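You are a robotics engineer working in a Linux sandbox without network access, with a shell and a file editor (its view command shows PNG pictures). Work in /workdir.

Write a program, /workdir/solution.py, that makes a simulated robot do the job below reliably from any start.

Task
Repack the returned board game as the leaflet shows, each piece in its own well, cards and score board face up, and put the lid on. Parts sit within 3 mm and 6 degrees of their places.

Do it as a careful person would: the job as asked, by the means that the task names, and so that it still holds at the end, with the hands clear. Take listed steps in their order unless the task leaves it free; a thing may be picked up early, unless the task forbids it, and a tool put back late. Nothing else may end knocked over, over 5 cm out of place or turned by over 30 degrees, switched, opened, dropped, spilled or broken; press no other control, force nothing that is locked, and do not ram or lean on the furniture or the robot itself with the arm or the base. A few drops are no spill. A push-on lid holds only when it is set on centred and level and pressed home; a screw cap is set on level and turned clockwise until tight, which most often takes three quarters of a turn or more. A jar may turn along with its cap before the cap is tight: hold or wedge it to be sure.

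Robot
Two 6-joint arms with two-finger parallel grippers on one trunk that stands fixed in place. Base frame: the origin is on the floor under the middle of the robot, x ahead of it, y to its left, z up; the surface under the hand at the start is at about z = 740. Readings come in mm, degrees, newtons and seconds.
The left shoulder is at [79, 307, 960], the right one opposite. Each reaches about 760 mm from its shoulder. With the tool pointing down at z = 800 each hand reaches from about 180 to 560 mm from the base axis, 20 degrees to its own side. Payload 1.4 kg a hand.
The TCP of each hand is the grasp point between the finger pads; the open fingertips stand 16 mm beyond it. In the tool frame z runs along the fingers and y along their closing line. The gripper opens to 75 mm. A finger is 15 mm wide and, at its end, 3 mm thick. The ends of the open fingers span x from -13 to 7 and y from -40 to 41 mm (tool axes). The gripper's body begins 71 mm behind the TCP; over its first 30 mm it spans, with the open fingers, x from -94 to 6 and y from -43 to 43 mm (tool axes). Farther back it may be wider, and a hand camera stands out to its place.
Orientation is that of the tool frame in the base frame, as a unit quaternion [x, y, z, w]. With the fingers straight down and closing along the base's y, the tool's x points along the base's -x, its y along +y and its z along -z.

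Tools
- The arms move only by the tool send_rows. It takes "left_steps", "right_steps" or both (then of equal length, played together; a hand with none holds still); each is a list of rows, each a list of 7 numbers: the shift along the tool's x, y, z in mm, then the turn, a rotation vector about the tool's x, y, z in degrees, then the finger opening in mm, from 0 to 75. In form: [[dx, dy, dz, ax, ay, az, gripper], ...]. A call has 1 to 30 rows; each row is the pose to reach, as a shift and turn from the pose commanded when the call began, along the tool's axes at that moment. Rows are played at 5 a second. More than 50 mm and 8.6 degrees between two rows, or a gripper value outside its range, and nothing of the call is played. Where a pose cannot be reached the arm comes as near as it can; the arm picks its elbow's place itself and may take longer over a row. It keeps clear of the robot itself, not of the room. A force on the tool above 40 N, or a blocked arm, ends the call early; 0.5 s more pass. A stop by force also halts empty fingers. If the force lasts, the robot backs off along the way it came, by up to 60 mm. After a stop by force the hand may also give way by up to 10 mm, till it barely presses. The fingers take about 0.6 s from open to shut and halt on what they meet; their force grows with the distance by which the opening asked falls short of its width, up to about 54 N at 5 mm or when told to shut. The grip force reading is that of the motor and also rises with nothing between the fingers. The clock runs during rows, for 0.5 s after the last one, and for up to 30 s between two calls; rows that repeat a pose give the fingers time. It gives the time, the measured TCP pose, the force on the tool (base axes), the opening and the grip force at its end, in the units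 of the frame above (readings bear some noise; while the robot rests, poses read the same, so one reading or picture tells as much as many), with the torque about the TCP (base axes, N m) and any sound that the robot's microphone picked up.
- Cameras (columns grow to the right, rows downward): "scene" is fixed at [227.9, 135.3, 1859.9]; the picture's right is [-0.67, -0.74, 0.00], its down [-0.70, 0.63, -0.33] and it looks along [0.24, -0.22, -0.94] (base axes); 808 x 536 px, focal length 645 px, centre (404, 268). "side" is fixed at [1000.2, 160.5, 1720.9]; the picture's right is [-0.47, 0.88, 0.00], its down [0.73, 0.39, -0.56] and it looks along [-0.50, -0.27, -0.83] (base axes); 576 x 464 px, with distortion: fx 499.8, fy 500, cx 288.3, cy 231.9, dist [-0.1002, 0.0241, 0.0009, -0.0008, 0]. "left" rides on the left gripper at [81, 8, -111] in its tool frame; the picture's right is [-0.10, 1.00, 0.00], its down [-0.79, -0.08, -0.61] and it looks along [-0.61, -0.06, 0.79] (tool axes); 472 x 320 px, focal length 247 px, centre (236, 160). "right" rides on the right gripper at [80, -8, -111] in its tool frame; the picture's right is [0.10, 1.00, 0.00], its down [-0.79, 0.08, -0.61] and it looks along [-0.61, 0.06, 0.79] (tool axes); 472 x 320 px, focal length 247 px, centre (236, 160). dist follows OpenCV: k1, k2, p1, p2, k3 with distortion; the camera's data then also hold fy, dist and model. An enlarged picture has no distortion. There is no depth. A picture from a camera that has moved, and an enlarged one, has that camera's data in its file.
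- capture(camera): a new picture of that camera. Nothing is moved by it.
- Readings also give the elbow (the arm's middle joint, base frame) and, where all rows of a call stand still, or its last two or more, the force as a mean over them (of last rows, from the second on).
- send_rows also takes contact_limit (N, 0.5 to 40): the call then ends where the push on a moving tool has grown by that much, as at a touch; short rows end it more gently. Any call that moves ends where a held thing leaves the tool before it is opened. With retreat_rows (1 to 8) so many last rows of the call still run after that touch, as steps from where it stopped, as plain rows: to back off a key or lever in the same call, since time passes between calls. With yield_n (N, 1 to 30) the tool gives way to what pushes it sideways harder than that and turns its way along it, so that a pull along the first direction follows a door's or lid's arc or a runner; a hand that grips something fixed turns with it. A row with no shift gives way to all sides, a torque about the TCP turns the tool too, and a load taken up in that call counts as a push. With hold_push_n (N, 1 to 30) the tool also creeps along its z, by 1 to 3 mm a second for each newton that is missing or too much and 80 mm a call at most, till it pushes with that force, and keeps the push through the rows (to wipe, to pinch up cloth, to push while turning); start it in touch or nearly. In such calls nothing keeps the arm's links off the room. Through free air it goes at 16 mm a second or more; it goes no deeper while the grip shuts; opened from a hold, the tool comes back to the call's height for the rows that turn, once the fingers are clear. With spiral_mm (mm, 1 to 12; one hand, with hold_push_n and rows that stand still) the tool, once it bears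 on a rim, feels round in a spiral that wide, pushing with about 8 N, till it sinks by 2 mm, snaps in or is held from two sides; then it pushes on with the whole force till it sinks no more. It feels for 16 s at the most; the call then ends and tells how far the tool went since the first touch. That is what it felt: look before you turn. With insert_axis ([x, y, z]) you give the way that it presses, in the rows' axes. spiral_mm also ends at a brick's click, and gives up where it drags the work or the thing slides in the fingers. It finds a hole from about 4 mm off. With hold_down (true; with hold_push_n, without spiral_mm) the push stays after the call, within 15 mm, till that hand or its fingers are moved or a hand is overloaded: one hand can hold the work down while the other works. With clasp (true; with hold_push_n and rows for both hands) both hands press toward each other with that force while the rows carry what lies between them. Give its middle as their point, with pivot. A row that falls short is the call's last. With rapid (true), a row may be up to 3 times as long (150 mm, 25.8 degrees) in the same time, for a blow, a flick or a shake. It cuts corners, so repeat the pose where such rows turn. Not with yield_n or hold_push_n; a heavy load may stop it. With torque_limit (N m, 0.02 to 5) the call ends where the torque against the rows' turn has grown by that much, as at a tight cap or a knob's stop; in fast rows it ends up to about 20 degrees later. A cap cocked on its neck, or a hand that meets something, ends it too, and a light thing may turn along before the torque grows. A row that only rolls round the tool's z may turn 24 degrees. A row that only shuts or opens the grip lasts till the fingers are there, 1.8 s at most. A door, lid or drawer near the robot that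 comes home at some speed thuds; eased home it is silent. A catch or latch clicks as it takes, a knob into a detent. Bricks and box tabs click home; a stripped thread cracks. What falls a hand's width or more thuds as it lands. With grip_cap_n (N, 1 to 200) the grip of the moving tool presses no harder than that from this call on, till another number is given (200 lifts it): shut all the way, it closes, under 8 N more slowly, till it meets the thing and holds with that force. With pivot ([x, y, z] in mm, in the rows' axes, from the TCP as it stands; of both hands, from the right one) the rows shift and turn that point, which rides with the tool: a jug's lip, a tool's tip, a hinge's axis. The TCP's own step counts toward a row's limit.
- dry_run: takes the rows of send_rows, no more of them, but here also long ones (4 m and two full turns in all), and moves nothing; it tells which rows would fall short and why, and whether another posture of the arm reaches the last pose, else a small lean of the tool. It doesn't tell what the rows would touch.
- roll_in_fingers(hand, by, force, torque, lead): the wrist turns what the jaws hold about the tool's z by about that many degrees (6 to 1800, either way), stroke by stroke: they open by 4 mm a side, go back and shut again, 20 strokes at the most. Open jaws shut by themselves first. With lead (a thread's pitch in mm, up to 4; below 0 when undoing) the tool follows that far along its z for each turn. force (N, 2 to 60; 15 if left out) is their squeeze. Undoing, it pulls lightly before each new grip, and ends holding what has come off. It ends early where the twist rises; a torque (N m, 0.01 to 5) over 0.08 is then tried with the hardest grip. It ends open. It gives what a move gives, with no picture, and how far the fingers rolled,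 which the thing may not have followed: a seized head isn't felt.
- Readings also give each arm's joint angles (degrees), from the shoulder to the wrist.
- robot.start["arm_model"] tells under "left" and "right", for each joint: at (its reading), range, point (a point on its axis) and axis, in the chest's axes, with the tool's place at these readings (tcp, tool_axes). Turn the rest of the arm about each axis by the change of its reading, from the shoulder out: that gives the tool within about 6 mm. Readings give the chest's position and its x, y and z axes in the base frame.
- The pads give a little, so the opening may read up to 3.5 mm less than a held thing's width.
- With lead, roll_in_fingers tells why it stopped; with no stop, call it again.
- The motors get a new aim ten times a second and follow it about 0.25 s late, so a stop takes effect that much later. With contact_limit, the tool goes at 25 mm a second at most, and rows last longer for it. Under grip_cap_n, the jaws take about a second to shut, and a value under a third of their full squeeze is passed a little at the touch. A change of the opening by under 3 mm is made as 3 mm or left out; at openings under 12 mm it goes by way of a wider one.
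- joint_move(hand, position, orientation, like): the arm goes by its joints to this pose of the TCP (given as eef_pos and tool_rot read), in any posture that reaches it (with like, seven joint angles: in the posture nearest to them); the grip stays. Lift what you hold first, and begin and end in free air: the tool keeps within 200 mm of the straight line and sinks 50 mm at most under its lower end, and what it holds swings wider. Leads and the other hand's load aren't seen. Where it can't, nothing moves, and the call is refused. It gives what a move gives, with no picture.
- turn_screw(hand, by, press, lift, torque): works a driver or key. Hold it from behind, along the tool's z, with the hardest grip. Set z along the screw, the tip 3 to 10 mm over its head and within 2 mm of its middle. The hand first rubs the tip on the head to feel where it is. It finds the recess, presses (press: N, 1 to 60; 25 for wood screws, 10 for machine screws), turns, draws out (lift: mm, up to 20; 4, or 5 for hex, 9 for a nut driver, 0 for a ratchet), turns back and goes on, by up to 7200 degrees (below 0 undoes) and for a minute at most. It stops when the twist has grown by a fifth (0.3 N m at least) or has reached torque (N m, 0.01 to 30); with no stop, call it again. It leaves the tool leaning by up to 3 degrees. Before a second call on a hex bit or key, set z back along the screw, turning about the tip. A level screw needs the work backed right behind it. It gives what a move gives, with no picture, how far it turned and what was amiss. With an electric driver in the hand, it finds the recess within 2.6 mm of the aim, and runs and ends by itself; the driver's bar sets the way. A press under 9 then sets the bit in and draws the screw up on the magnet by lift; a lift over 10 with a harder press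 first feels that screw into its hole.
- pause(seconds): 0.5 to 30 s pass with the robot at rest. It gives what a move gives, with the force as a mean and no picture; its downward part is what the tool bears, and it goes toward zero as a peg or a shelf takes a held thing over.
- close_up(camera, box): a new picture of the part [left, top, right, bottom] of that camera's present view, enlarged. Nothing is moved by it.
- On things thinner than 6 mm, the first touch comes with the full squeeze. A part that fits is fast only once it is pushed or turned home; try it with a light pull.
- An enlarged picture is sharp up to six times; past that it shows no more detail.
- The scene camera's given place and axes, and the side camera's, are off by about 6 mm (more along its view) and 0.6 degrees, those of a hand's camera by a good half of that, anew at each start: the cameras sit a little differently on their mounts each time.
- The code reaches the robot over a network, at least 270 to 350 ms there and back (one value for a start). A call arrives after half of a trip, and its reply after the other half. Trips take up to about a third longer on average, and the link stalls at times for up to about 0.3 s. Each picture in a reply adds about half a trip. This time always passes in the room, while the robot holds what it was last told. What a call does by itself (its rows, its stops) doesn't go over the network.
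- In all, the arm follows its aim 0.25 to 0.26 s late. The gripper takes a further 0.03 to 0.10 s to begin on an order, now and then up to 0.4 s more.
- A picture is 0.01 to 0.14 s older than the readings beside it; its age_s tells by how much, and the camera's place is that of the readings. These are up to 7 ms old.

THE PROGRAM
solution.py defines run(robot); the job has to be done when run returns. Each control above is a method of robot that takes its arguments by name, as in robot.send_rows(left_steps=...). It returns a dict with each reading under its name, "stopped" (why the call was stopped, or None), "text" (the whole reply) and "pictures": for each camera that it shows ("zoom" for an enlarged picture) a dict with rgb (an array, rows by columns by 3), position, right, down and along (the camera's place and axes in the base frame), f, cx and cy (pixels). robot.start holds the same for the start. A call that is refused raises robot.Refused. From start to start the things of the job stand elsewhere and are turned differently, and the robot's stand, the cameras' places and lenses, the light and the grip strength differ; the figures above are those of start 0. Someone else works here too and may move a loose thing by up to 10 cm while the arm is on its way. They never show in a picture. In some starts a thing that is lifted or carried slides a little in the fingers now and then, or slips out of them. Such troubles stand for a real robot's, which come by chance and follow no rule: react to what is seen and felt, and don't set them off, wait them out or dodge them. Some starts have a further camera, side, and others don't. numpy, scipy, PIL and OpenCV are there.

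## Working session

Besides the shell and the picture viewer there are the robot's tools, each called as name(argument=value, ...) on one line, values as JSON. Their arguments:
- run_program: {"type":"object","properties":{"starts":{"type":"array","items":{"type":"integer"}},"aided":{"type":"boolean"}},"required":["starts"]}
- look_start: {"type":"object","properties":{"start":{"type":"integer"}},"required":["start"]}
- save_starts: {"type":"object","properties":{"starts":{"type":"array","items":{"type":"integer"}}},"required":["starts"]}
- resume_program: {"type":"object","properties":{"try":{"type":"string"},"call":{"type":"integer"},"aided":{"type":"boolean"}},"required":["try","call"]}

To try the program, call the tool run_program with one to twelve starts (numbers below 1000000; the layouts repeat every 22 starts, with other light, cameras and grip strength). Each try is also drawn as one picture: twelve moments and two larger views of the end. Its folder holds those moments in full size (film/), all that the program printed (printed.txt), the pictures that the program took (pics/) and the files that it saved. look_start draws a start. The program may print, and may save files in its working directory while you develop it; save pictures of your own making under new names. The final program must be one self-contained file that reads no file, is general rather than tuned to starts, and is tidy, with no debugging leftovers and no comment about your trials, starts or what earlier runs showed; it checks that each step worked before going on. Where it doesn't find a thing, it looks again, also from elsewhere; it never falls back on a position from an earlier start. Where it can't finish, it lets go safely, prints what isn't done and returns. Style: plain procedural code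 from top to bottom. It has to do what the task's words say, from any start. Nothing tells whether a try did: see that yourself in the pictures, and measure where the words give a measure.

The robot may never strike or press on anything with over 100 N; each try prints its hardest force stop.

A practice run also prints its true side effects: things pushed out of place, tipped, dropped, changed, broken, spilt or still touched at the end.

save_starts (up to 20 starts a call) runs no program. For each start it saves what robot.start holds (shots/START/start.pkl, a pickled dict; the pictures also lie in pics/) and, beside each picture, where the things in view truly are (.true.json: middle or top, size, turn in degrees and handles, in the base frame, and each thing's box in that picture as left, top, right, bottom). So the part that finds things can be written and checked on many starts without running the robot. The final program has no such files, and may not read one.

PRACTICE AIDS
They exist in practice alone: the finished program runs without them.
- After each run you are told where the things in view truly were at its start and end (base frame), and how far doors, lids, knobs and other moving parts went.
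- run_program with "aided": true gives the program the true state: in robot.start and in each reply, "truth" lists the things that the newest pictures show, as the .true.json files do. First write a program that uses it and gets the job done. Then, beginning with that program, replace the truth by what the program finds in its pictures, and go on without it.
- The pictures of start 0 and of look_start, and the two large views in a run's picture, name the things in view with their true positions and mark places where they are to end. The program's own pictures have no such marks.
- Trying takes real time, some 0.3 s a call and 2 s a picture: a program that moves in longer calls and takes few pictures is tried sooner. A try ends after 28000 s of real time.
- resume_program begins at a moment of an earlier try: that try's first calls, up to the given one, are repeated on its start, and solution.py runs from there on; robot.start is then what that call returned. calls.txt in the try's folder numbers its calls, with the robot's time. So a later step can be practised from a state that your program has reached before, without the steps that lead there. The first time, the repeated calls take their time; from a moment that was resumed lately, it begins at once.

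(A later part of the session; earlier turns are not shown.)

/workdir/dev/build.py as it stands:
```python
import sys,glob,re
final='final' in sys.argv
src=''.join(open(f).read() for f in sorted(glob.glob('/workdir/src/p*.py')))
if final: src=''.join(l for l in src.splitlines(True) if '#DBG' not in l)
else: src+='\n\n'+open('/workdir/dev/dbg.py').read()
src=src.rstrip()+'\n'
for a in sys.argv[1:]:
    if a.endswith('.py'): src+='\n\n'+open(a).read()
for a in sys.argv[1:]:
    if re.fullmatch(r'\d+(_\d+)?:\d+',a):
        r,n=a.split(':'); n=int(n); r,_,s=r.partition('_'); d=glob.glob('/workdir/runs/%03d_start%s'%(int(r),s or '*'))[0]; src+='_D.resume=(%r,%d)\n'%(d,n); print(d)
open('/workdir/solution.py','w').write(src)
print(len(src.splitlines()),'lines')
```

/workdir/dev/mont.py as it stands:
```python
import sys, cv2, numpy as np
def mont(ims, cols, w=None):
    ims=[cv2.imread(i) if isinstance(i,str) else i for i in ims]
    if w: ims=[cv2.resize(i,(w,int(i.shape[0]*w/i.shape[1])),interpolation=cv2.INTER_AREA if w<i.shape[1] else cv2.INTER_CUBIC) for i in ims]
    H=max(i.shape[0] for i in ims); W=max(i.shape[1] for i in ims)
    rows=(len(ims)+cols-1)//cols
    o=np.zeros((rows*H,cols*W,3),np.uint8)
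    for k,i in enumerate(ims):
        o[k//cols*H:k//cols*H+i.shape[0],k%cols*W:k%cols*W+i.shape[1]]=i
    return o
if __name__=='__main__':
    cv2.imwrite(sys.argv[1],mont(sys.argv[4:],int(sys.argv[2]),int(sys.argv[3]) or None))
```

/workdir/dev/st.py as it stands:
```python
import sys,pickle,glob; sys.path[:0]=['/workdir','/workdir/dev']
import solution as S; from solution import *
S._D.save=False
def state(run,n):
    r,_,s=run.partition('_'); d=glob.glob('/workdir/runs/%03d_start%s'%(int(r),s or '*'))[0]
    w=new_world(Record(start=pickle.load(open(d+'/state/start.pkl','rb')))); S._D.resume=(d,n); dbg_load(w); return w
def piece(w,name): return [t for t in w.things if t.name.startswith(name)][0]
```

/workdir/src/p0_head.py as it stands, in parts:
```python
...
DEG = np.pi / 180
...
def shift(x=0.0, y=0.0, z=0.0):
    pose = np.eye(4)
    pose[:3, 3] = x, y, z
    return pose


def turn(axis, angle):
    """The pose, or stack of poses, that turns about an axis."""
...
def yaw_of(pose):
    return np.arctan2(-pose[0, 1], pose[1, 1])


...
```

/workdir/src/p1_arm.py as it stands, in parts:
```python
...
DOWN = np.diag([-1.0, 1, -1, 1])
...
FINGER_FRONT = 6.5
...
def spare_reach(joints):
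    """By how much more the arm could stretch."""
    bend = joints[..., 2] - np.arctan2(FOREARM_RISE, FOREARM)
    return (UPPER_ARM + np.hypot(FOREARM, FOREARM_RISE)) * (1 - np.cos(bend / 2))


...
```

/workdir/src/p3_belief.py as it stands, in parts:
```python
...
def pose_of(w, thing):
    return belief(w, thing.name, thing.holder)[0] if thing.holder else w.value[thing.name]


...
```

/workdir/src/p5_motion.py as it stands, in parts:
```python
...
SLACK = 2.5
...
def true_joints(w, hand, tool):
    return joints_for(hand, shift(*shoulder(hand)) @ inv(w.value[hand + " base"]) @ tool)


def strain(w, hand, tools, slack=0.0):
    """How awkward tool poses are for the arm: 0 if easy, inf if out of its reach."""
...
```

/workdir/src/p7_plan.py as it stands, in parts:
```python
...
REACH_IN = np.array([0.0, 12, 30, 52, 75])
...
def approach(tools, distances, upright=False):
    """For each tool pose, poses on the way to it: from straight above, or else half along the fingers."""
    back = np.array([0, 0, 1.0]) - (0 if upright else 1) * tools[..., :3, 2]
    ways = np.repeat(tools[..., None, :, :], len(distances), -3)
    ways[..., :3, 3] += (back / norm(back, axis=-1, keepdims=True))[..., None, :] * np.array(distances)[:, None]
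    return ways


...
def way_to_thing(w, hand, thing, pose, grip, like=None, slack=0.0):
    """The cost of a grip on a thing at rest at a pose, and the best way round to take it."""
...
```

```bash
cd /workdir && python dev/build.py && cat > dev/tt.py <<'E'
from st import *
w=state('37_21',162); c=piece(w,'orange'); P=pose_of(w,c)
print(P[:3,3],yaw_of(P)/DEG, w.leaflet[0][:3,3],w.leaflet[1])
for t in w.things: print(t.name,pose_of(w,t)[:3,3].round(),round(yaw_of(pose_of(w,t))/DEG))
for z in (752,758,772):
  for off in (0,20,40):
    row=[]
    for tilt in (10,22,28,34,39,44,49,55,58):
        r=[d for d in range(400,760,2) if np.isfinite(strain(w,'left',shift(60+d,300,z)@turn(Z,off*DEG)@turn(Y,-tilt*DEG)@DOWN@shift(-FINGER_FRONT,0,-16),SLACK*0))]
        r2=[d for d in range(400,760,2) if np.isfinite(strain(w,'left',shift(60+d,300,z)@turn(Z,off*DEG)@turn(Y,-tilt*DEG)@DOWN@shift(-FINGER_FRONT,0,-16),SLACK))]
        row.append('%d:%d/%d'%(tilt,max(r+[0]),max(r2+[0])))
    print(z,off,*row)
for g in c.grips:
    tools=P@c.turns@g[0]
    print(g[1],np.degrees(np.arccos(-g[0][2,2])).round(),strain(w,'left',approach(tools,REACH_IN)).max(1).round(1),way_to_thing(w,'left',c,P,g)[0], spare_reach(true_joints(w,'left',tools)).round())
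E
python dev/tt.py; cat src/p3_belief.py | head -160
```

```text
2503 lines
[709.47 306.33 748.98] 139.30570605281994 [921.95  10.39 890.  ] [150.   222.69 150.  ]
box [312.   0. 740.] -91
lid [ 570. -395.  756.] -85
orange cards [709. 306. 749.] 139
purple cards [540. 436. 749.] 87
tub [511. 336. 753.] 0
timer [628. 292. 775.] 0
first die [519. 243. 749.] 43
second die [408. 240. 749.] 89
green pawn [560. 274. 756.] 0
red pawn [339. 263. 756.] 0
blue pawn [568. 196. 756.] 0
yellow pawn [ 426. -124.  756.] 0
score board [ 327. -400.  746.] 59
752 0 10:518/528 22:574/582 28:600/610 34:628/636 39:648/658 44:668/678 49:688/696 55:708/716 58:716/726
752 20 10:520/528 22:570/580 28:596/606 34:622/630 39:642/650 44:660/668 49:678/686 55:698/706 58:706/714
752 40 10:520/528 22:562/570 28:582/592 34:602/612 39:618/628 44:634/642 49:648/658 55:666/674 58:672/682
758 0 10:518/528 22:574/582 28:600/610 34:626/636 39:648/656 44:668/678 49:688/696 55:708/716 58:718/726
758 20 10:518/528 22:570/578 28:596/604 34:620/630 39:640/650 44:660/668 49:678/686 55:698/706 58:706/714
758 40 10:520/528 22:562/570 28:582/590 34:602/610 39:618/628 44:634/642 49:648/658 55:666/674 58:672/682
772 0 10:516/526 22:572/580 28:598/608 34:626/634 39:648/656 44:668/676 49:686/696 55:708/716 58:718/726
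772 20 10:516/526 22:568/578 28:594/602 34:620/628 39:640/648 44:660/668 49:678/686 55:698/706 58:706/716
772 40 10:518/526 22:560/568 28:580/590 34:600/610 39:618/626 44:632/642 49:648/656 55:666/674 58:674/682
45 20.0 [inf inf] inf [nan nan]
45 10.0 [inf inf] inf [nan nan]
45 0.0 [inf inf] inf [nan nan]
45 10.0 [inf inf] inf [nan nan]
45 20.0 [inf inf] inf [nan nan]
45 32.0 [inf inf] inf [nan nan]
45 42.0 [inf inf] inf [nan nan]
45 49.0 [inf inf] inf [nan  9.]
45 54.0 [inf 0.7] inf [nan 22.]
45 58.0 [inf 0.2] inf [nan 32.]
66 20.0 [inf inf] inf [nan nan]
66 10.0 [inf inf] inf [nan nan]
66 0.0 [inf inf] inf [nan nan]
66 10.0 [inf inf] inf [nan nan]
66 20.0 [inf inf] inf [nan nan]
66 32.0 [inf inf] inf [nan nan]
66 42.0 [inf inf] inf [nan nan]
66 49.0 [inf inf] inf [nan nan]
66 54.0 [inf inf] inf [nan  5.]
66 58.0 [inf 1.6] inf [nan 13.]
# ---------------------------------------------------------------- what is known
# One Kalman filter holds the errors of the arms and the cameras and the poses of the things.

OFFSET_SPREAD = np.array([1, 1, 1, 3, 3, 3]) * DEG
SAG = np.array([0, 0.07, 0.07, 0.7, 0.7, 0.3]) * DEG
LASH = np.array([0.15, 0.06, 0.03, 0.05, 0.09, 0.05]) * DEG
PLAY_SPREAD = np.array([0.11, 0.08, 0.08, 0.13, 0.13, 0.13]) * DEG


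def spread(mm, degrees):
    return np.r_[np.broadcast_to(mm, 3), np.broadcast_to(degrees, 3) * DEG]


def flat_spread(mm, degrees):
    """The doubt about a thing that lies on the table."""
    return spread((mm, mm, 0.2), (0.1, 0.1, degrees))


def add_unknown(w, name, value, doubt):
    w.value[name], w.index[name] = value, slice(len(w.cov), len(w.cov) + 6)
    w.cov = block_diag(w.cov, np.diag(doubt ** 2))


def picture_pose(picture):
    pose = shift(*picture["position"])
    axes = np.stack([picture["right"], picture["down"], picture["along"]], 1)
    pose[:3, :3] = Rotation.from_matrix(axes).as_matrix()
    return pose


def read_pose(reply, hand):
    pose = shift(*reply[hand + "_eef_pos"])
    pose[:3, :3] = Rotation.from_quat(reply[hand + "_tool_rot"]).as_matrix()
    return pose


def new_world(robot):
    w = Record(robot=robot, value={}, index={}, cov=np.zeros((0, 0)), arms={}, tints={}, box=new_box(),
               lid=new_lid(), pieces=new_pieces(), leaflet=None, overview=None, work_yaw=None,
               calibrated=False, clasped=False)
    w.things = [w.box, w.lid] + w.pieces
    w.box.edges, w.box.kinds = box_edges(w.pieces)
    w.box.marks = [(block(2 * (BOX_X - WALL), 2 * (BOX_Y - WALL), 0) + (0, 0, INSERT_TOP), "grey")]
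    pictures = robot.start["pictures"]
    for hand in HANDS:
        pose = read_pose(robot.start, hand)
        mount = inv(pose) @ picture_pose(pictures[hand])
        w.arms[hand] = Record(command=pose, joints=joints_for(hand, pose), mount=mount, opening=75.0,
                              width=robot.start[hand + "_gripper_width"], lead=np.zeros(6), extra=np.zeros(6),
                              parked=False)
        add_unknown(w, hand + " offset", np.zeros(6), OFFSET_SPREAD)
        add_unknown(w, hand + " sag", SAG.copy(), 0.6 * SAG + 1e-6)
        add_unknown(w, hand + " lash", LASH.copy(), np.full(6, 0.06 * DEG))
        add_unknown(w, hand + " base", shift(*shoulder(hand)), spread(4, 0.5))
        add_unknown(w, hand + " play", np.zeros(6), PLAY_SPREAD)
        add_unknown(w, hand + " bend", np.zeros(6), np.zeros(6))
        add_unknown(w, hand, mount, spread(4, 0.4))
    add_unknown(w, "scene", picture_pose(pictures["scene"]), spread((5, 5, 8), 0.6))
    for thing in w.things:
        add_unknown(w, thing.name, np.eye(4), np.ones(6))
    w.first_cov = w.cov.copy()
    return w


def note_joints(w, hand, joints):
    """Takes in a new reading; the more a joint has turned, the less is known of its play."""
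    arm, at = w.arms[hand], w.index[hand + " play"]
    keep = 0.97 * np.exp(-np.abs(joints - arm.joints) / (0.8 * DEG))
    arm.lead = np.clip(arm.lead + (joints - arm.joints) / (0.2 * DEG), -1, 1)
    arm.joints = joints
    w.value[hand + " play"] *= keep
    w.cov[at] *= keep[:, None]
    w.cov[:, at] *= keep
    w.cov[at, at] += np.diag((1 - keep ** 2) * PLAY_SPREAD ** 2)


def joint_error(w, hand, joints):
    return w.value[hand + " offset"] + w.value[hand + " sag"] * weight_torques(hand, joints)


def tool_belief(w, hand):
    """The tool's true pose, and how it changes with the unknowns."""
    read, lead = w.arms[hand].joints, w.arms[hand].lead
    loose = w.value[hand + " play"] + w.value[hand + " bend"] - w.value[hand + " lash"] * lead
    poses = link_poses(hand, read + joint_error(w, hand, read) + loose)
    by_joint = np.stack([adjoint(inv(poses[-1]) @ pose)[:, 3 + axis] for pose, axis in zip(poses, JOINT_AXES)], 1)
    by_joint *= joint_signs(hand)
    slope = np.zeros((6, len(w.cov)))
    for name in (" offset", " play", " bend"):
        slope[:, w.index[hand + name]] = by_joint
    slope[:, w.index[hand + " sag"]] = by_joint * weight_torques(hand, read)
    slope[:, w.index[hand + " lash"]] = -by_joint * lead
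    from_base = shift(*-shoulder(hand)) @ poses[-1]
    slope[:, w.index[hand + " base"]] = adjoint(inv(from_base))
    return w.value[hand + " base"] @ from_base, slope


def belief(w, name, holder):
    """The pose of a camera or thing, which may ride on a hand, and how it changes with the unknowns."""
    base, slope = tool_belief(w, holder) if holder else (np.eye(4), np.zeros((6, len(w.cov))))
    if name is None:
        return base, slope
    slope = adjoint(inv(w.value[name])) @ slope
    slope[:, w.index[name]] += np.eye(6)
    return base @ w.value[name], slope


def tool_pose(w, hand):
    return tool_belief(w, hand)[0]


def camera_belief(w, camera):
    return belief(w, camera, camera if camera in HANDS else None)


def pose_of(w, thing):
    return belief(w, thing.name, thing.holder)[0] if thing.holder else w.value[thing.name]


def loosen(w, thing, doubt):
    """Adds doubt about a thing's pose: along the base's axes, or about the pads along the axes of its holder."""
    pose, at = w.value[thing.name], w.index[thing.name]
    inward = adjoint(inv(pose) @ shift(*(PAD if thing.holder else pose[:3, 3])))
    inward[5] *= 0.01 if thing.round else 1
    w.cov[at, at] += inward @ np.diag(doubt ** 2) @ inward.T


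def forget(w, name, doubt=np.zeros(6)):
    at = w.index[name]
    w.cov[at] = w.cov[:, at] = 0
    w.cov[at, at] = np.diag(doubt ** 2)


def suppose(w, thing, pose, doubt, holder=None):
    """Forgets what was known of a thing and takes it to be at a pose."""
    forget(w, thing.name)
    w.value[thing.name] = inv(tool_pose(w, holder)) @ pose if holder else pose.copy()
    thing.found, thing.holder = True, holder
    loosen(w, thing, doubt)


def learn(w, slope, prior, step, information):
    """Takes in a fitted step of a relative pose, with the information that the picture gave on it."""
    weight = inv(prior)
    gain = w.cov @ slope.T
    change = gain @ weight @ step
    w.cov -= gain @ (weight - weight @ inv(information + weight) @ weight) @ gain.T
    w.cov = (w.cov + w.cov.T) / 2
    for name, at in w.index.items():
        value = w.value[name]
        w.value[name] = value + change[at] if value.ndim == 1 else value @ as_pose(change[at])
```

```bash
cd /workdir && grep -h -n "PULL\|CLASP" runs/03[1-7]*/log.txt | cut -c1-150 | head -70; sed -n '/== state 603/,$p' runs/037_start17/log.txt | grep -v "^ *fit\|again" | cut -c1-200 | head -50
```

```text
821:CLASP inf {'left': 0, 'right': 0} [ 677.67 -441.86  756.02] -60.018461569837946 t=1094/571
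822:PULL 1.4 right 50 [ 490. -140.] 35.0 t=1094/572
828:CLASP 0.2 {'left': 12, 'right': 12} [ 498.71 -143.79  756.03] -89.8898062505139 t=1127/585
565:CLASP inf {'left': 0, 'right': 0} [ 571.84 -168.01  756.04] -86.93006578927239 t=830/406
566:PULL 0.8 right 50 [ 490. -140.] 20.0 t=830/407
573:CLASP 0.7 {'left': 12, 'right': 12} [ 512.48 -140.41  756.04] -83.91837820075445 t=856/417
668:CLASP inf {'left': 0, 'right': 0} [ 587.02 -381.37  756.02] -81.02170691296922 t=996/478
669:PULL lid right 50 [ 587.02 -381.37] [ 490. -100.] 22.0 t=996/480
677:CLASP 0.3 {'left': 12, 'right': 12} [ 498.52 -111.17  756.08] -88.30567713580176 t=1031/494
584:CLASP inf {'left': 0, 'right': 0} [ 584.84 -360.35  756.01] -82.56767074967959 t=968/432
585:PULL lid right 50 [ 584.84 -360.35] [ 490. -100.] 22.0 t=968/434
594:CLASP 0.4 {'left': 12, 'right': 12} [ 501.47 -115.23  756.07] -88.44552315182801 t=1004/447
617:CLASP inf {'left': 0, 'right': 0} [ 575.67 -255.89  756.04] -77.62056373619953 t=997/451
618:PULL lid right 50 [ 575.67 -255.89] [ 490. -100.] 22.0 t=997/453
627:CLASP 1.5 {'left': 12, 'right': 12} [ 501.94 -114.36  756.05] -87.1113598847471 t=1031/466
633:CLASP inf {'left': 0, 'right': 0} [ 583.75 -285.92  756.  ] 86.10788459932145 t=1030/560
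634:PULL lid right 50 [ 583.75 -285.92] [ 490. -100.] 22.0 t=1030/562
643:CLASP 0.6 {'left': 12, 'right': 12} [ 498.21 -112.54  756.07] 90.08215853477445 t=1064/574
583:CLASP inf {'left': 0, 'right': 0} [ 559.9  -162.93  756.02] -82.99445497959195 t=1065/599
584:PULL lid right 50 [ 559.9  -162.93] [ 490. -100.] 22.0 t=1065/601
591:CLASP 0.3 {'left': 12, 'right': 12} [ 508.43 -109.56  756.05] -85.52345142043141 t=1095/612
667:CLASP 0.1 {'left': 12, 'right': 12} [318.3   -2.5  777.72] -89.20920484367358 t=1214/680
654:CLASP inf {'left': 0, 'right': 0} [ 601.12 -312.45  756.02] 91.18044257396907 t=990/556
655:PULL lid right 50 [ 601.12 -312.45] [ 490. -100.] 22.0 t=990/559
663:CLASP 0.8 {'left': 12, 'right': 12} [ 505.57 -115.38  756.05] 90.90093461897175 t=1025/573
740:CLASP 0.4 {'left': 12, 'right': 12} [ 504.19 -115.7   756.06] 93.29490064911448 t=1129/625
818:CLASP 0.2 {'left': 12, 'right': 12} [ 505.8  -118.02  756.05] 95.25951209029938 t=1233/682
343:PULL second die left 50 [759.91 174.46] [671.33 190.35] 58.0 t=551/329
590:CLASP inf {'left': 0, 'right': 12} [ 580.29 -271.56  756.01] -98.54576279219641 t=968/517
591:PULL lid right 50 [ 580.29 -271.56] [ 490. -100.] 22.0 t=968/519
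599:CLASP 0.3 {'left': 12, 'right': 12} [ 498.8  -111.21  756.03] -91.27175957531625 t=1002/531
79:CLASP inf {'left': 0, 'right': 0} [ 559.9  -162.93  756.02] -82.99445497959195 t=1081/347
80:PULL lid right 50 [ 559.9  -162.93] [ 490. -100.] 22.0 t=1081/349
90:CLASP 0.3 {'left': 12, 'right': 12} [ 509.4  -110.17  756.07] -85.60379200323281 t=1111/361
484:PULL score board right 50 [ 609.49 -210.61] [ 520.66 -225.06] 22.0 t=828/481
616:CLASP inf {'left': 0, 'right': 0} [ 591.52 -394.64  756.03] -164.77445257919513 t=993/580
617:PULL lid right 50 [ 591.52 -394.64] [ 490. -100.] 22.0 t=993/583
647:CLASP inf {'left': 0, 'right': 0} [ 503.76 -119.32  756.07] -114.18659354990379 t=1029/600
648:PULL lid right 50 [ 503.76 -119.32] [ 490. -100.] 10.0 t=1029/602
678:CLASP inf {'left': 0, 'right': 0} [ 503.59 -119.08  756.07] -114.17193817364361 t=1062/618
679:PULL lid right 50 [ 503.59 -119.08] [ 490. -100.] 10.0 t=1062/621
709:CLASP inf {'left': 0, 'right': 0} [ 503.3  -118.77  756.06] -114.17492414581307 t=1095/636
710:PULL lid right 50 [ 503.3  -118.77] [ 490. -100.] 10.0 t=1095/639
740:CLASP inf {'left': 0, 'right': 0} [ 503.26 -118.61  756.06] -114.16106653468954 t=1128/653
741:PULL lid right 50 [ 503.26 -118.61] [ 490. -100.] 10.0 t=1128/656
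771:CLASP inf {'left': 0, 'right': 0} [ 503.12 -118.47  756.07] -114.18443455478811 t=1160/670
772:PULL lid right 50 [ 503.12 -118.47] [ 490. -100.] 10.0 t=1160/673
802:CLASP inf {'left': 0, 'right': 0} [ 503.01 -118.43  756.06] -114.17929713761454 t=1195/687
803:PULL lid right 50 [ 503.01 -118.43] [ 490. -100.] 10.0 t=1195/689
526:CLASP inf {'left': 0, 'right': 0} [ 646.82 -454.01  756.02] -85.57463631955015 t=874/450
527:PULL lid right 50 [ 646.82 -454.01] [ 490. -100.] 34.0 t=874/453
537:CLASP 1.2 {'left': 12, 'right': 12} [ 499.93 -110.36  756.06] -89.93667414499636 t=911/471
576:CLASP inf {'left': 0, 'right': 0} [ 605.63 -480.33  756.  ] -90.5883913716023 t=979/529
577:PULL lid right 50 [ 605.63 -480.33] [ 490. -100.] 22.0 t=979/532
587:CLASP 1.7 {'left': 12, 'right': 12} [ 509.89 -104.69  756.08] -89.4189116914883 t=1018/553
140:PULL orange cards left 50 [709.47 306.33] [650.95 374.7 ] 51.0 t=374/204
169:PULL orange cards left 50 [710.69 306.74] [652.13 375.09] 51.0 t=410/218
201:PULL orange cards left 50 [711.04 307.22] [652.43 375.52] 51.0 t=441/232
229:PULL orange cards left 50 [710.86 307.57] [652.21 375.84] 51.0 t=474/245
257:PULL orange cards left 50 [710.91 307.57] [652.26 375.83] 51.0 t=504/258
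285:PULL orange cards left 50 [710.56 308.42] [651.82 376.61] 51.0 t=534/271
554:CLASP inf {'left': 0, 'right': 0} [ 542.89 -436.62  756.01] 105.54396366311806 t=956/522
555:PULL lid right 50 [ 542.89 -436.62] [ 490. -100.] 22.0 t=956/524
567:CLASP 0.7 {'left': 12, 'right': 12} [ 498.1  -112.9   756.05] 92.67835154580092 t=992/544
609:CLASP inf {'left': 0, 'right': 0} [ 711.21 -500.45  756.04] 60.503623161108095 t=1034/533
610:PULL lid right 50 [ 711.21 -500.45] [ 490. -100.] 44.0 t=1034/535
640:CLASP inf {'left': 0, 'right': 0} [ 717.38 -506.31  756.04] 60.66722806554727 t=1080/557
641:PULL lid right 50 [ 717.38 -506.31] [ 490. -100.] 51.0 t=1080/560
670:CLASP inf {'left': 0, 'right': 0} [ 717.69 -506.31  756.04] 60.70136441092015 t=1126/579
671:PULL lid right 50 [ 717.69 -506.31] [ 490. -100.] 51.0 t=1126/582
== state 603
BOARD [-1.31 -0.71  4.2 ] t=993/580
CLASP inf {'left': 0, 'right': 0} [ 591.52 -394.64  756.03] -164.77445257919513 t=993/580
PULL lid right 50 [ 591.52 -394.64] [ 490. -100.] 22.0 t=993/583
  play right t=1021 err [23.16  2.44 12.41] F [-2.4, -5.7, 13.5] 
TROUBLE the lid has not come along t=1029/596
search scene lid [ 505. -120.  756.] -> lid [('lid', [0.77])]
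left off [ 0.07 -0.27 -0.29  0.12 -0.1  -1.39] base [ 1.75  2.82 -0.13  0.18 -0.53 -0.01] mount [  85.15   10.18 -112.99] given [  80.23    7.04 -111.04]
right off [ 0.73  0.52 -0.6  -2.42  2.65  0.81] base [-10.49   4.37   1.44   0.16  -1.12   0.18] mount [  79.23   -5.89 -107.46] given [  80.78   -8.79 -109.86]
    box (array([305.89, -79.57, 739.68]), np.float64(-90.4), np.float64(1.0)) 
    lid (array([ 503.75, -119.46,  756.08]), np.float64(-114.2), np.float64(1.0)) 
    orange cards (array([338.34, -15.66, 762.3 ]), np.float64(-90.4), np.float64(1.0)) packed
    purple cards (array([337.78, -93.65, 762.78]), np.float64(89.6), np.float64(1.0)) packed
    tub (array([ 337.33, -157.67,  759.18]), np.float64(-45.4), np.float64(1.0)) packed
    timer (array([ 288.44, -141.31,  761.06]), np.float64(90.2), np.float64(0.01)) packed
    first die (array([ 255.56, -125.07,  761.95]), np.float64(-0.4), np.float64(1.0)) packed
    second die (array([ 255.3 , -161.07,  762.17]), np.float64(-0.4), np.float64(1.0)) packed
    green pawn (array([263.49,   5.86, 760.14]), np.float64(-30.4), np.float64(1.0)) packed
    red pawn (array([263.27, -25.13, 760.33]), np.float64(-90.4), np.float64(1.0)) packed
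    blue pawn (array([263.05, -56.13, 760.52]), np.float64(-150.4), np.float64(1.0)) packed
    yellow pawn (array([262.83, -87.13, 760.71]), np.float64(-75.4), np.float64(1.0)) packed
    score board (array([337.88, -79.56, 777.7 ]), np.float64(-90.4), np.float64(1.0)) packed
leaflet (array([878.74, -59.49, 890.  ]), np.float64(-1.0), array([150.  , 225.64, 150.  ]))
== state 622
BOARD [-1.35 -0.76  3.42] t=1029/600
CLASP inf {'left': 0, 'right': 0} [ 503.76 -119.32  756.07] -114.18659354990379 t=1029/600
PULL lid right 50 [ 503.76 -119.32] [ 490. -100.] 10.0 t=1029/602
  play right t=1054 err [ 2.18 -4.04 10.29] F [-2.2, -3.2, 14.3] 
TROUBLE the lid has not come along t=1062/614
search scene lid [ 505. -120.  756.] -> lid [('lid', [0.77])]
left off [ 0.06 -0.3  -0.29  0.13 -0.11 -1.39] base [ 1.8   2.81 -0.15  0.19 -0.51 -0.01] mount [  85.14   10.18 -112.99] given [  80.23    7.04 -111.04]
right off [ 0.72  0.53 -0.62 -2.4   2.63  0.8 ] base [-10.44   4.38   1.45   0.16  -1.12   0.18] mount [  79.21   -5.89 -107.47] given [  80.78   -8.79 -109.86]
    box (array([305.9 , -79.56, 739.65]), np.float64(-90.4), np.float64(1.0)) 
    lid (array([ 503.59, -119.19,  756.08]), np.float64(-114.2), np.float64(1.0)) 
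    orange cards (array([338.34, -15.64, 762.24]), np.float64(-90.4), np.float64(1.0)) packed
    purple cards (array([337.8 , -93.64, 762.73]), np.float64(89.6), np.float64(1.0)) packed
    tub (array([ 337.35, -157.66,  759.13]), np.float64(-45.4), np.float64(1.0)) packed
    timer (array([ 288.46, -141.31,  761.04]), np.float64(90.2), np.float64(0.01)) packed
    first die (array([ 255.58, -125.07,  761.94]), np.float64(-0.4), np.float64(1.0)) packed
    second die (array([ 255.32, -161.07,  762.16]), np.float64(-0.4), np.float64(1.0)) packed
    green pawn (array([263.49,   5.87, 760.12]), np.float64(-30.4), np.float64(1.0)) packed
    red pawn (array([263.28, -25.13, 760.31]), np.float64(-90.4), np.float64(1.0)) packed
    blue pawn (array([263.06, -56.13, 760.5 ]), np.float64(-150.4), np.float64(1.0)) packed
    yellow pawn (array([262.84, -87.13, 760.7 ]), np.float64(-75.4), np.float64(1.0)) packed
    score board (array([337.9 , -79.55, 777.65]), np.float64(-90.4), np.float64(1.0)) packed
leaflet (array([878.74, -59.49, 890.  ]), np.float64(-1.0), array([150.  , 225.64, 150.  ]))
== state 637
BOARD [-1.36 -0.66  3.09] t=1062/618
CLASP inf {'left': 0, 'right': 0} [ 503.59 -119.08  756.07] -114.17193817364361 t=1062/618
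PULL lid right 50 [ 503.59 -119.08] [ 490. -100.] 10.0 t=1062/621
```

```bash
cd /workdir && cat dev/dbg.py | head -90; cat dev/fake.py | head -120; cat dev/f.sh; ls shots/0
```

```text
import os as _os, pickle as _pickle, time as _time
_D=Record(n=0,log=None,save=True,last=None,keep=True,t0=_time.time())
np.set_printoptions(precision=2,suppress=True,linewidth=200)
def dbg(*a):
    if _D.log is None: _D.log=open('log.txt','w') if _D.save else open('/dev/null','w')
    print(*a,*(['t=%.0f/%.0f'%(getattr(_D,'clock',0),_time.time()-_D.t0)] if a and str(a[0]).isupper() else []),file=_D.log,flush=True)
def dbg_fit(w,view,thing,L):
    if L['need']==np.inf and _D.save: return
    _D.n+=1; _D.last=L
    st=as_step(inv(L['expected'])@L['pose']); R=L['world'][:3,:3]
    dbg('  fit',_D.n,view.camera,thing.name,'f%d n%d share %.2f'%(view.f,len(L['points']),L['share']),'step',R@st[:3],R@st[3:]/DEG,'chi %.1f'%np.sqrt(st@inv(L['prior'])@st),'' if L['share']>=L['need'] else 'REJECT')
    im=np.clip(view.rgb[...,::-1],0,255).astype(np.uint8).copy()
    for u,e,c in zip(project(view,carry(L['pose'],L['points'])),L['errors'],L['clear']):
        cv2.circle(im,(int(u[0]*4-2),int(u[1]*4-2)),3,(0,255,0) if abs(e)<L['tolerance'] and c>.3 else (255,0,255),-1,cv2.LINE_AA,2)
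    cv2.putText(im,'%d %s %.2f'%(_D.n,thing.name,L['share']),(4,16),0,.55,(255,255,255),1,cv2.LINE_AA)
    _D.im=im
    if _D.save:
        _os.makedirs('dbg',exist_ok=True); cv2.imwrite('dbg/%04d.jpg'%_D.n,im,[1,85])
        if _D.keep: _pickle.dump(dict(view=Record(**{**view.__dict__,'rgb':np.round(view.rgb).astype(np.uint8)}),name=thing.name,pose=L['pose'],expected=L['expected'],prior=L['prior'],outlines=L['outlines'],camera=L['camera'],solids=L['solids'],share=L['share'],held=thing.holder,width={h:a.width for h,a in w.arms.items()},mount=w.value.get(view.camera)),open('dbg/%04d.pkl'%_D.n,'wb'))
def dbg_play(w,paths,reply):
    for h in paths:
        e=as_step(inv(w.arms[h].command)@read_pose(reply,h))
        bad=reply['stopped'] or [k for k in reply if 'out of reach' in k]
        if bad or norm(reply[h+'_wrist_force'])>14: dbg('  play',h,'t=%.0f'%reply['clock'],'err',w.arms[h].command[:3,:3]@e[:3],'F',reply[h+'_wrist_force'],bad or '')
    _D.clock=reply['clock']
    if _D.save:
        with open('joints.txt','a') as f:
            for h in paths: print(_D.calls,h,len(paths[h]),*np.round(commanded_joints(w,h)/DEG,3),*np.round(w.arms[h].joints/DEG,3),*reply[h+'_wrist_force'],*np.round(tool_pose(w,h)[:3,3],2),file=f)
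def dbg_state(w):
    for h in HANDS: dbg(h,'off',w.value[h+' offset']/DEG,'base',as_step(shift(*-shoulder(h))@w.value[h+' base'])/spread(1,1),'mount',w.value[h][:3,3],'given',w.arms[h].mount[:3,3])
    for t in w.things: dbg('   ',t.name,t.found and (pose_of(w,t)[:3,3],round(yaw_of(pose_of(w,t))/DEG,1),round(pose_of(w,t)[2,2],2)),'packed' if t.packed else '')
    dbg('leaflet',w.leaflet and (w.leaflet[0][:3,3],yaw_of(w.leaflet[0])/DEG,w.leaflet[1]))

_D.resume=None
class _Count:
    def __init__(s,robot):
        s._r=robot; s._n=0; s.start=robot.start; s.Refused=robot.Refused
        if _D.resume: s._n=_D.resume[1]; s.start=_pickle.load(open(_D.resume[0]+'/state/start.pkl','rb'))
        _os.makedirs('state',exist_ok=True); _pickle.dump({k:v for k,v in s.start.items()},open('state/start.pkl','wb'))
    def __getattr__(s,k):
        f=getattr(s._r,k)
        def g(**kw):
            s._n+=1; _D.calls=s._n
            r=f(**kw)
            for key in r:
                if 'sound' in key or 'heard' in key: dbg('  sound',key,r[key])
            return r
        return g
_STATIC=('parts','marks','solids','rests','turns','grips','seat','rim','size','edges','kinds','round')
def dbg_save(w):
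    d={k:v for k,v in w.__dict__.items() if k not in ('robot','box','lid','pieces','things')}
    th=[{k:v for k,v in t.__dict__.items() if k not in _STATIC} for t in w.things]
    _pickle.dump((d,th),open('state/%04d.pkl'%w.robot._n,'wb')); dbg('== state',w.robot._n)
def dbg_load(w):
    if not _D.resume: return True
    d,th=_pickle.load(open('%s/state/%04d.pkl'%_D.resume,'rb')); w.__dict__.update(d)
    for t,x in zip(w.things,th): t.__dict__.update(x)
    for h in HANDS:
        if h+' bend' not in w.value: add_unknown(w,h+' bend',np.zeros(6),np.zeros(6))
    return False
"""planning-only test: things are teleported"""
import sys,pickle,time; sys.path[:0]=['/workdir','/workdir/dev']
from solution import *
import solution as S, lay
from mont import mont
S._D.save=False
class Fake:
    def __init__(s,st): s.start=st
def world(s,rng=None):
    st=pickle.load(open(f'/workdir/shots/{s%22}/start.pkl','rb')); w=new_world(Fake(st)); L=list(lay.LAY[s%22]); w.leaflet=pickle.load(open('/workdir/dev/leaflets.pkl','rb'))[s%22]
    for t in w.things:
        key={'cards':'pack'}.get(t.name.split()[-1],t.name.split()[-1]); x=[x for x in L if x['name'].endswith(key)][0]; L.remove(x)
        j=np.random.default_rng(s*99+len(L)).uniform(-1,1,3)*(7,7,3)*(s>=22); suppose(w,t,on_table(*(x['centre'][:2]+j[:2]),(x['yaw']+j[2])*DEG)@t.rests[0],flat_spread(1,1))
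    return w
log=[]
def tilt(T): return '%+d'%(np.degrees(np.arcsin(-T[2,0])))
def pick_up(w,h,p,g):
    c,P=way_to_thing(w,h,p,pose_of(w,p),g); log.append('%s:%s%s'%(p.name[:3],h[0],tilt(P@g[0]))); p.g=g
def put_down(w,p,P): log.append('>'+'^'*int(round(tipping(p,P,pose_of(w,p))/1.57))); suppose(w,p,P,flat_spread(1,1))
def insert(w,p): p.packed=True; follow_box(w)
S.see_held=S.inspect=S.check_board=lambda *a:0
def drag_box(w,way,h,g): log.append('DRAG%s%d'%(h[0],len(way))); suppose(w,w.box,way[-1],flat_spread(1,1))
def lift_lid_on(w,t): log.append('LID %.1f %s'%(clasp_plan(w,pose_of(w,w.lid))[0],list(t.values()))); w.lid.packed=True
class Pulled(Exception): pass
_dp=S.dragging_plan
def dp(w,t,way,g,o,s=0):
    r=_dp(w,t,way,g,o,s)
    if r and t is not w.box: suppose(w,t,way[r[2]-1],flat_spread(1,1)); log.append('PULL%s%d %s'%(r[0][0],r[2],way[r[2]-1][:2,3].round())); raise Pulled
    return r
S.pick_up,S.put_down,S.insert,S.drag_box,S.lift_lid_on,S.press_lid,S.dragging_plan=pick_up,put_down,insert,drag_box,lift_lid_on,(lambda w:0),dp
if __name__=='__main__':
  for s in map(int,sys.argv[1:]):
    w=world(s); log.clear(); t0=time.time()
    try:
        for k in range(40):
            try: next_step(w)
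            except Pulled: pass
            if w.lid.packed: break
        else: log.append('LOOP')
    except Trouble as e: log.append('TROUBLE '+str(e))
    print(s,'%.0fs'%(time.time()-t0),pose_of(w,w.box)[:2,3].round(),' '.join(log).replace(' >','>')[:420],flush=True)
export OMP_NUM_THREADS=1 OPENBLAS_NUM_THREADS=1; cd /workdir
(timeout 550 python dev/fake.py $1 > /tmp/a 2>&1 & timeout 550 python dev/fake.py $2 > /tmp/b 2>&1; wait; cat /tmp/a /tmp/b | sed 's/ [a-z]*:[lr][-+][012]*0 / /g; s/ [a-z]*:[lr][-+][012]*0 / /g;s/ [a-z]*:[lr][-+][012]*0 / /g' | cut -c1-230)
pics
start.pkl
```

```bash
cd /workdir && cat src/p6_search.py
```

```text
# ---------------------------------------------------------------- finding the things

WORK_MIDDLE, WORK_HALF = np.array([505.0, 0]), np.array([350.0, 640])
TILTS = [turn(Z, way) @ turn(Y, tilt * DEG) @ turn(Z, -way) for tilt, count in ((0, 1), (18, 6), (36, 9)) for way in around(count)]
LOOKOUTS = (("left", 560, 280), ("left", 330, 330), ("right", 600, -330), ("right", 330, -300),
            ("left", 420, 20), ("right", 640, -20), ("left", 700, 420))


def lying_ways(thing, rest, place, fineness, coarsest=15 * DEG):
    """Poses of a thing at rest at a place, turned every way that makes a difference."""
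    upright = abs(rest[2, 2]) > 0.99
    if upright and thing.round:
        return on_table(*place[:2]) @ rest[None]
    span = 2 * np.pi / (len(thing.turns) if upright else len(thing.turns) // len(EVERY_WAY))
    step = min(fineness / thing.size.max(), coarsest)
    return on_table(*place[:2]) @ turn(Z, around(int(span / step), span)) @ rest


def is_taken(w, place):
    """Whether a thing that has been found already stands at a place."""
    return any(gaps(np.r_[place[:2], pose[2, 3]], (pose, half)) < 4
               for pose, half in solids_of(w, [thing for thing in w.things if not thing.holder]))


def best_match(w, view, thing, rest, near, reach):
    """The score and the pose of a thing at rest within reach of a pose."""
    if thing.size.max() > 100:
        poses = shift(*near[:3, 3]) @ turn(Z, np.arange(-8, 9, 2) * DEG) @ shift(*-near[:3, 3]) @ near
    else:
        poses = lying_ways(thing, rest, near[:3, 3], 6)
    return match(w, view, thing, poses, reach)[0]


def tipping(thing, pose, other):
    """The least angle by which a thing has to be tipped from one pose to lie as in another."""
    return np.arccos(np.clip(((pose @ thing.turns)[:, 2, :3] @ other[2, :3]).max(), -1, 1))


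def rest_of(thing, pose):
    """The way of lying on the table that is most like a pose."""
    return min(thing.rests, key=lambda rest: tipping(thing, pose, rest))


def is_on_mat(thing, pose):
    rest = rest_of(thing, pose)
    return pose[2, 3] < TABLE + rest[2, 3] + 4 and tipping(thing, pose, rest) < 8 * DEG


def is_in_box(w, pose):
    return w.box.found and gaps(pose[:3, 3], (pose_of(w, w.box), w.box.size / 2 + (0, 0, 50))) < 0


def best_start(w, view, thing, starts, doubt, reach):
    """Takes a thing to be at that one of several poses from which most of its edges fit, and gives that fit's share."""
    results = []
    for start in starts:
        suppose(w, thing, start, doubt, thing.holder)
        share = fit(w, view, thing, reach=reach, need=np.inf, surprise=3)
        results.append((thing.support * share ** 0.3, share, start))
    _, share, start = max(results, key=lambda result: result[0])
    suppose(w, thing, start, doubt, thing.holder)
    return share


def settle_on(w, view, thing, matches):
    """Takes a thing to lie at that one of some matched poses where its edges fit best, unless that is doubtful."""
    score = max(score for score, _ in matches)
    starts = [pose for other, pose in matches if other > score - 0.15]
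    best_start(w, view, thing, starts[0] @ turn(Z, around(2)) if thing is w.box else starts, flat_spread(6, 3), 5)
    pose, large = pose_of(w, thing), thing.size.max() > 100
    suppose(w, thing, pose, flat_spread(20, 10))
    if fit(w, view, thing, reach=4 if large else 2.5, need=0.4) < (0.4 if large else 0.5):
        suppose(w, thing, pose, flat_spread(5, 4))
        thing.found = large or score > 0.75


def search(w, view, wanted):
    """Looks for things all over a picture, and takes a closer look at each likely place."""
    hints = [(score, thing, rest, pose) for thing in wanted for rest in thing.rests
             for score, pose in match(w, view, thing, lying_ways(thing, rest, WORK_MIDDLE, 20), WORK_HALF, from_above=True)
             if score > 0.25]
    hints.sort(key=lambda hint: -hint[0] - hint[1].size.max() / 500)
    tried = []
    for _, thing, _, pose in hints:
        place = pose[:3, 3]
        if thing.found or is_taken(w, place) or any(thing is other and norm(place - at) < 12 for other, at in tried):
            continue
        large = thing.size.max() > 100
        rivals = {other.name: (other, near) for _, other, _, near in hints[::-1]
                  if not other.found and norm(near[:2, 3] - place[:2]) < 12 and (other.size.max() > 100) == large}
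        tried += [(other, place) for other, _ in rivals.values()]
        close = take_close_view(w, view.camera, carry(pose, block(*thing.size)), 34)
        results = [(other, [best_match(w, close, other, rest, near, 14 if large else 24) for rest in other.rests])
                   for other, near in reversed(rivals.values())]
        winner, matches = max(results, key=lambda result: max(score for score, _ in result[1]))
        dbg("search", view.camera, thing.name, place, "->", winner.name, [(o.name, [round(s, 2) for s, _ in m]) for o, m in results])  #DBG
        matches = [(score, pose) for score, pose in matches if score > (0.4 if large else 0.56) and not is_taken(w, pose[:3, 3])]
        if matches:
            settle_on(w, close, winner, matches)


def table_colours(w, points):
    """The colours that the last overview shows at points of the table, and whether it shows them."""
    pixels = project(w.overview, carry(inv(w.value["scene"]), np.c_[points, np.full(len(points), TABLE)]))
    return sample(w.overview, pixels[None])[0], in_sight(w.overview, pixels, [], 1)


def find_leaflet(w):
    """Marks off the leaflet's stand: the large pale patch at the far side of the table."""
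    grid = np.stack(np.meshgrid(np.arange(620, 900, 5.0), np.arange(-560, 560, 5.0), indexing="ij"), -1)
    rgb, seen = table_colours(w, grid.reshape(-1, 2))
    paper = (likeness(w.overview, rgb, "grey") > 0.5) & seen
    for pose, half in solids_of(w, w.things):
        paper &= gaps(np.c_[grid.reshape(-1, 2), np.full(len(rgb), pose[2, 3])], (pose, half)) > 8
    paper = cv2.morphologyEx(paper.reshape(grid.shape[:2]).astype(np.uint8), cv2.MORPH_OPEN, np.ones((2, 2), np.uint8))
    count, labels, stats, _ = cv2.connectedComponentsWithStats(paper)
    w.leaflet = shift(870, 0, TABLE + 150), np.array([150.0, 400, 150])
    if count > 1 and stats[1:, cv2.CC_STAT_AREA].max() > 300:
        sheet = labels == 1 + stats[1:, cv2.CC_STAT_AREA].argmax()
        front = grid[sheet.argmax(0), np.arange(sheet.shape[1])][sheet.any(0)]
        slants = np.tan(np.arange(-25, 26) * DEG)
        slant = slants[np.argmin([np.mean(x - x.min()) for x in front[:, 0] - slants[:, None] * front[:, 1]])]
        axes = turn(Z, -np.arctan(slant))
        local = front @ axes[:2, :2]
        edge = np.percentile(local[:, 0], 20)
        low, high = local[local[:, 0] < edge + 40, 1].min(), local[local[:, 0] < edge + 40, 1].max()
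        w.leaflet = axes @ shift(edge + 146, (low + high) / 2, TABLE + 150), np.array([150, (high - low) / 2 + 8, 150])


def still_there(w, thing):
    """Whether a thing lies where it did; a closer look decides where the overview shows the colour of the mat."""
    pose, view = pose_of(w, thing), w.overview
    outline = project(view, carry(inv(w.value["scene"]) @ pose, thing.parts[0][0]))
    outline = outline[hull(outline)[0]]
    inside = np.vstack([outline.mean(0) + share * (outline - outline.mean(0)) for share in (0.3, 0.55, 0.8)])
    clear = in_sight(view, inside, hand_outlines(w, view), 4)
    mat = (likeness(view, sample(view, inside[None]), "mat") * clear).mean()
    dbg("  there", thing.name, round(float(mat), 2)) if mat > (0.25 if thing.size.max() > 100 else 0.45) else None  #DBG
    if mat < (0.25 if thing.size.max() > 100 else 0.45):
        return True
    return fit(w, view_of(w, "scene", thing, 20), thing, reach=5, need=0.5) >= 0.5


def survey(w):
    """Parks the arms, checks that the loose things are where they were, and looks for those that are not."""
    for hand in HANDS:
        park(w, hand)
    w.overview = take_view(w, "scene")
    loose = [thing for thing in w.things if not thing.packed and not thing.holder]
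    for thing in loose:
        thing.found = thing.found and still_there(w, thing)
        if thing.die and not thing.found:
            thing.lines = []
    search(w, w.overview, [thing for thing in loose if not thing.found and not thing.doubted])
    follow_box(w)
    if w.leaflet is None:
        find_leaflet(w)
    if not w.calibrated and w.box.found:
        calibrate(w)
    for piece in w.pieces:
        if w.box.found and not piece.found and pose_of(w, piece)[2, 3] > 0:
            search_near(w, piece, pose_of(w, piece)[:2, 3])
    for hand, x, y in LOOKOUTS:
        if all(thing.found for thing in loose):
            break
        park(w, other_hand(hand))
        if go_and_see(w, hand, np.array([x, y, TABLE]), (400, 460)):
            search(w, take_view(w, hand), [thing for thing in loose if not thing.found])
    for piece in w.pieces:
        piece.doubted = False
        for base in (w.box, w.lid, w.pieces[-1]):
            if w.box.found and base.found and not base.packed and not piece.found:
                search_near(w, piece, pose_of(w, base)[:2, 3])


def other_hand(hand):
    return "left" if hand == "right" else "right"


def follow_box(w):
    """Keeps the packed pieces with the box."""
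    for piece in w.pieces:
        if piece.packed:
            suppose(w, piece, nearest_turn(piece, pose_of(w, w.box) @ piece.seat, pose_of(w, piece)), spread(1, 2))


def is_seated(w, camera, piece):
    """Looks whether a piece lies in its well."""
    seat = nearest_turn(piece, piece.seat, inv(pose_of(w, w.box)) @ pose_of(w, piece))
    view = take_close_view(w, camera, carry(pose_of(w, w.box) @ seat, block(*piece.size)), 14)
    fit(w, view, w.box, need=0.5, surprise=5)
    suppose(w, piece, pose_of(w, w.box) @ seat, spread((1, 1, 0.7), (1, 1, 2)))
    share = fit(w, view, piece, reach=3, need=0.52)
    piece.found = piece.packed = share >= 0.52 and is_in_well(w, piece)
    dbg("SEAT", piece.name, piece.packed, round(share, 2), (inv(pose_of(w, w.box)) @ pose_of(w, piece) - seat)[:3, 3])  #DBG
    return piece.packed


def is_in_well(w, piece):
    pose = inv(pose_of(w, w.box)) @ pose_of(w, piece)
    level = tipping(piece, pose, piece.seat) < min(5 * DEG, 5.6 / piece.size.max())
    return level and (np.abs(pose - piece.seat)[:3, 3] < (3, 3, 2)).all()


def look_from_new_side(w, point, sides):
    """Takes a hand's camera to see a point from another side than those in the list, and gives that hand."""
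    options = []
    for hand in HANDS:
        tools, costs = viewpoints(w, hand, point, (200, 250, 330))
        eyes = (tools @ w.value[hand])[:, :3, 3]
        costs = costs + norm(eyes - point, axis=1) / 100 + w.arms[hand].parked + 3 * bool(held_by(w, hand))
        costs += sum(4 * ramp(norm(eyes - side, axis=1), 140, 40) for side in sides)
        options += [(cost, hand, tool, eye) for cost, tool, eye in zip(costs, tools, eyes)]
    if not options:
        return None
    _, hand, tool, eye = cheapest(*options)
    sides.append(eye)
    take_over(w, hand)
    travel(w, hand, tool, 3)
    return hand


def is_explained(w, view, piece, pose):
    """Whether another piece shows a piece's colour where that would be in a picture."""
    to_camera = inv(camera_belief(w, view.camera)[0])
    pixel, own = project(view, (to_camera @ pose)[None, :3, 3]), piece.parts[0][1].replace("mint", "green")
    return any(outside(pixel, project(view, carry(to_camera @ pose_of(w, other), points)))[0] < 4
               for other in w.pieces if other.found and other is not piece for points, colour in other.parts + other.marks
               if colour and colour.replace("mint", "green") == own)


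def search_near(w, piece, place):
    """Looks from close by for a piece that may lie anyhow about a place: in the box, or on another thing."""
    point, sides = np.r_[place, TABLE + INSERT_TOP], []
    by_box = norm(place - pose_of(w, w.box)[:2, 3]) < 150
    for _ in range(3):
        hand = look_from_new_side(w, point, sides)
        if not hand:
            return
        if by_box:
            see(w, hand, w.box)
            if is_seated(w, hand, piece):
                return
        view = take_view(w, hand)
        hints = [hint for rest in piece.rests for hint in
                 match(w, view, piece, raised(lying_ways(piece, rest, place, 8), INSERT_TOP), 120, ground="any")]
        hints = [hint for hint in hints if hint[0] > 0.3 and not is_explained(w, view, piece, hint[1])]
        if not hints:
            continue
        score, pose = max(hints, key=lambda hint: hint[0])
        view = take_close_view(w, hand, carry(pose, block(*piece.size)), 18)
        level = np.concatenate([lying_ways(piece, rest, (0, 0), 8, 22 * DEG) for rest in piece.rests])
        level[:, :3, 3] = 0
        starts = [match(w, view, piece, shift(*pose[:3, 3]) @ tilt @ level, 14, True, ground="any")[0][1] for tilt in TILTS]
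        share = best_start(w, view, piece, starts, spread(14, 12), 3.5)
        dbg("NEAR", piece.name, round(score, 2), round(share, 2), pose_of(w, piece)[:3, 3], pose_of(w, piece)[:3, 2])  #DBG
        if share >= 0.55:
            fit(w, view, piece, reach=3.5)
            hand = look_from_new_side(w, pose_of(w, piece)[:3, 3], sides)
            if hand and by_box:
                see(w, hand, w.box)
            if hand and follow(w, view_of(w, hand, piece, 18), piece):
                piece.packed = is_in_well(w, piece)
                dbg("NEAR", piece.name, piece.packed, pose_of(w, piece)[:3, 3], pose_of(w, piece)[:3, 2])  #DBG
                return
        piece.found = False


# ---------------------------------------------------------------- measuring the robot's own errors

def calibrate(w):
    """Looks at the box from several postures of each arm, and at the fingertips."""
    views = []
    for hand in HANDS:
        middle = pose_of(w, w.box)[:3, 3] + (0, 0, 30)
        tools, cost = viewpoints(w, hand, middle, (270, 330, 400), (-18, 0, 18), 48)
        if not len(tools):
            continue
        joints = true_joints(w, hand, tools) * (2, 1, 1, 1, 1.5, 0.6)
        chosen = [int(np.argmin(cost))]
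        while len(chosen) < 6:
            chosen.append(int(np.argmax(norm(joints[:, None] - joints[chosen], axis=2).min(1) - 0.4 * cost)))
        for k in chosen[:1] + sorted(chosen[1:], key=lambda k: joints[k, 5]):
            try:
                travel(w, hand, tools[k], 3)
            except Trouble:
                continue
            view = take_view(w, hand)
            score, start = best_match(w, view, w.box, np.eye(4), pose_of(w, w.box), 45)
            if score > 0.2 and fit(w, view, w.box, start, 7, 0.6) >= 0.6:
                views.append((view, w.arms[hand].lead))
        park(w, hand)
    if len(views) < 4:
        w.box.found = False
        raise Trouble("the hands do not see the box where it was")
    # The first fits began far from the truth, so the same pictures are weighed once more.
    known = {thing.name: pose_of(w, thing) for thing in w.things if thing.found}
    w.cov = w.first_cov.copy()
    for thing in w.things:
        if thing.found:
            suppose(w, thing, known[thing.name], flat_spread(10, 3))
    for view, lead in views:
        note_joints(w, view.camera, view.joints)
        w.arms[view.camera].lead = lead
        fit(w, view, w.box, reach=5, need=0.6)
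    for hand in HANDS:
        note_joints(w, hand, PARKED)
        measure_fingers(w, hand)
    fit(w, view_of(w, "scene", w.box, 20), w.box, reach=6, need=0.6)
    w.calibrated = True


def measure_fingers(w, hand):
    """Finds where the camera sits on the hand, from the fingertips in its pictures."""
    for y in (300, 200, 400):
        travel(w, hand, on_table(330, y * HANDS[hand]) @ shift(z=170) @ DOWN)
        shares = []
        for opening in (70, 30):
            set_fingers(w, hand, opening, 3)
            pieces = hand_pieces(w.arms[hand].width + 0.2)
            tips = new_thing(None, (40, 40, 40), list(zip(pieces, ("dark", "dark", None, None))), holder=hand)
            view = take_close_view(w, hand, carry(tool_pose(w, hand), np.vstack(pieces[:2])), 8)
            shares.append(fit(w, view, tips, reach=9, need=0.7))
        if min(shares) >= 0.7:
            break
    park(w, hand)
```

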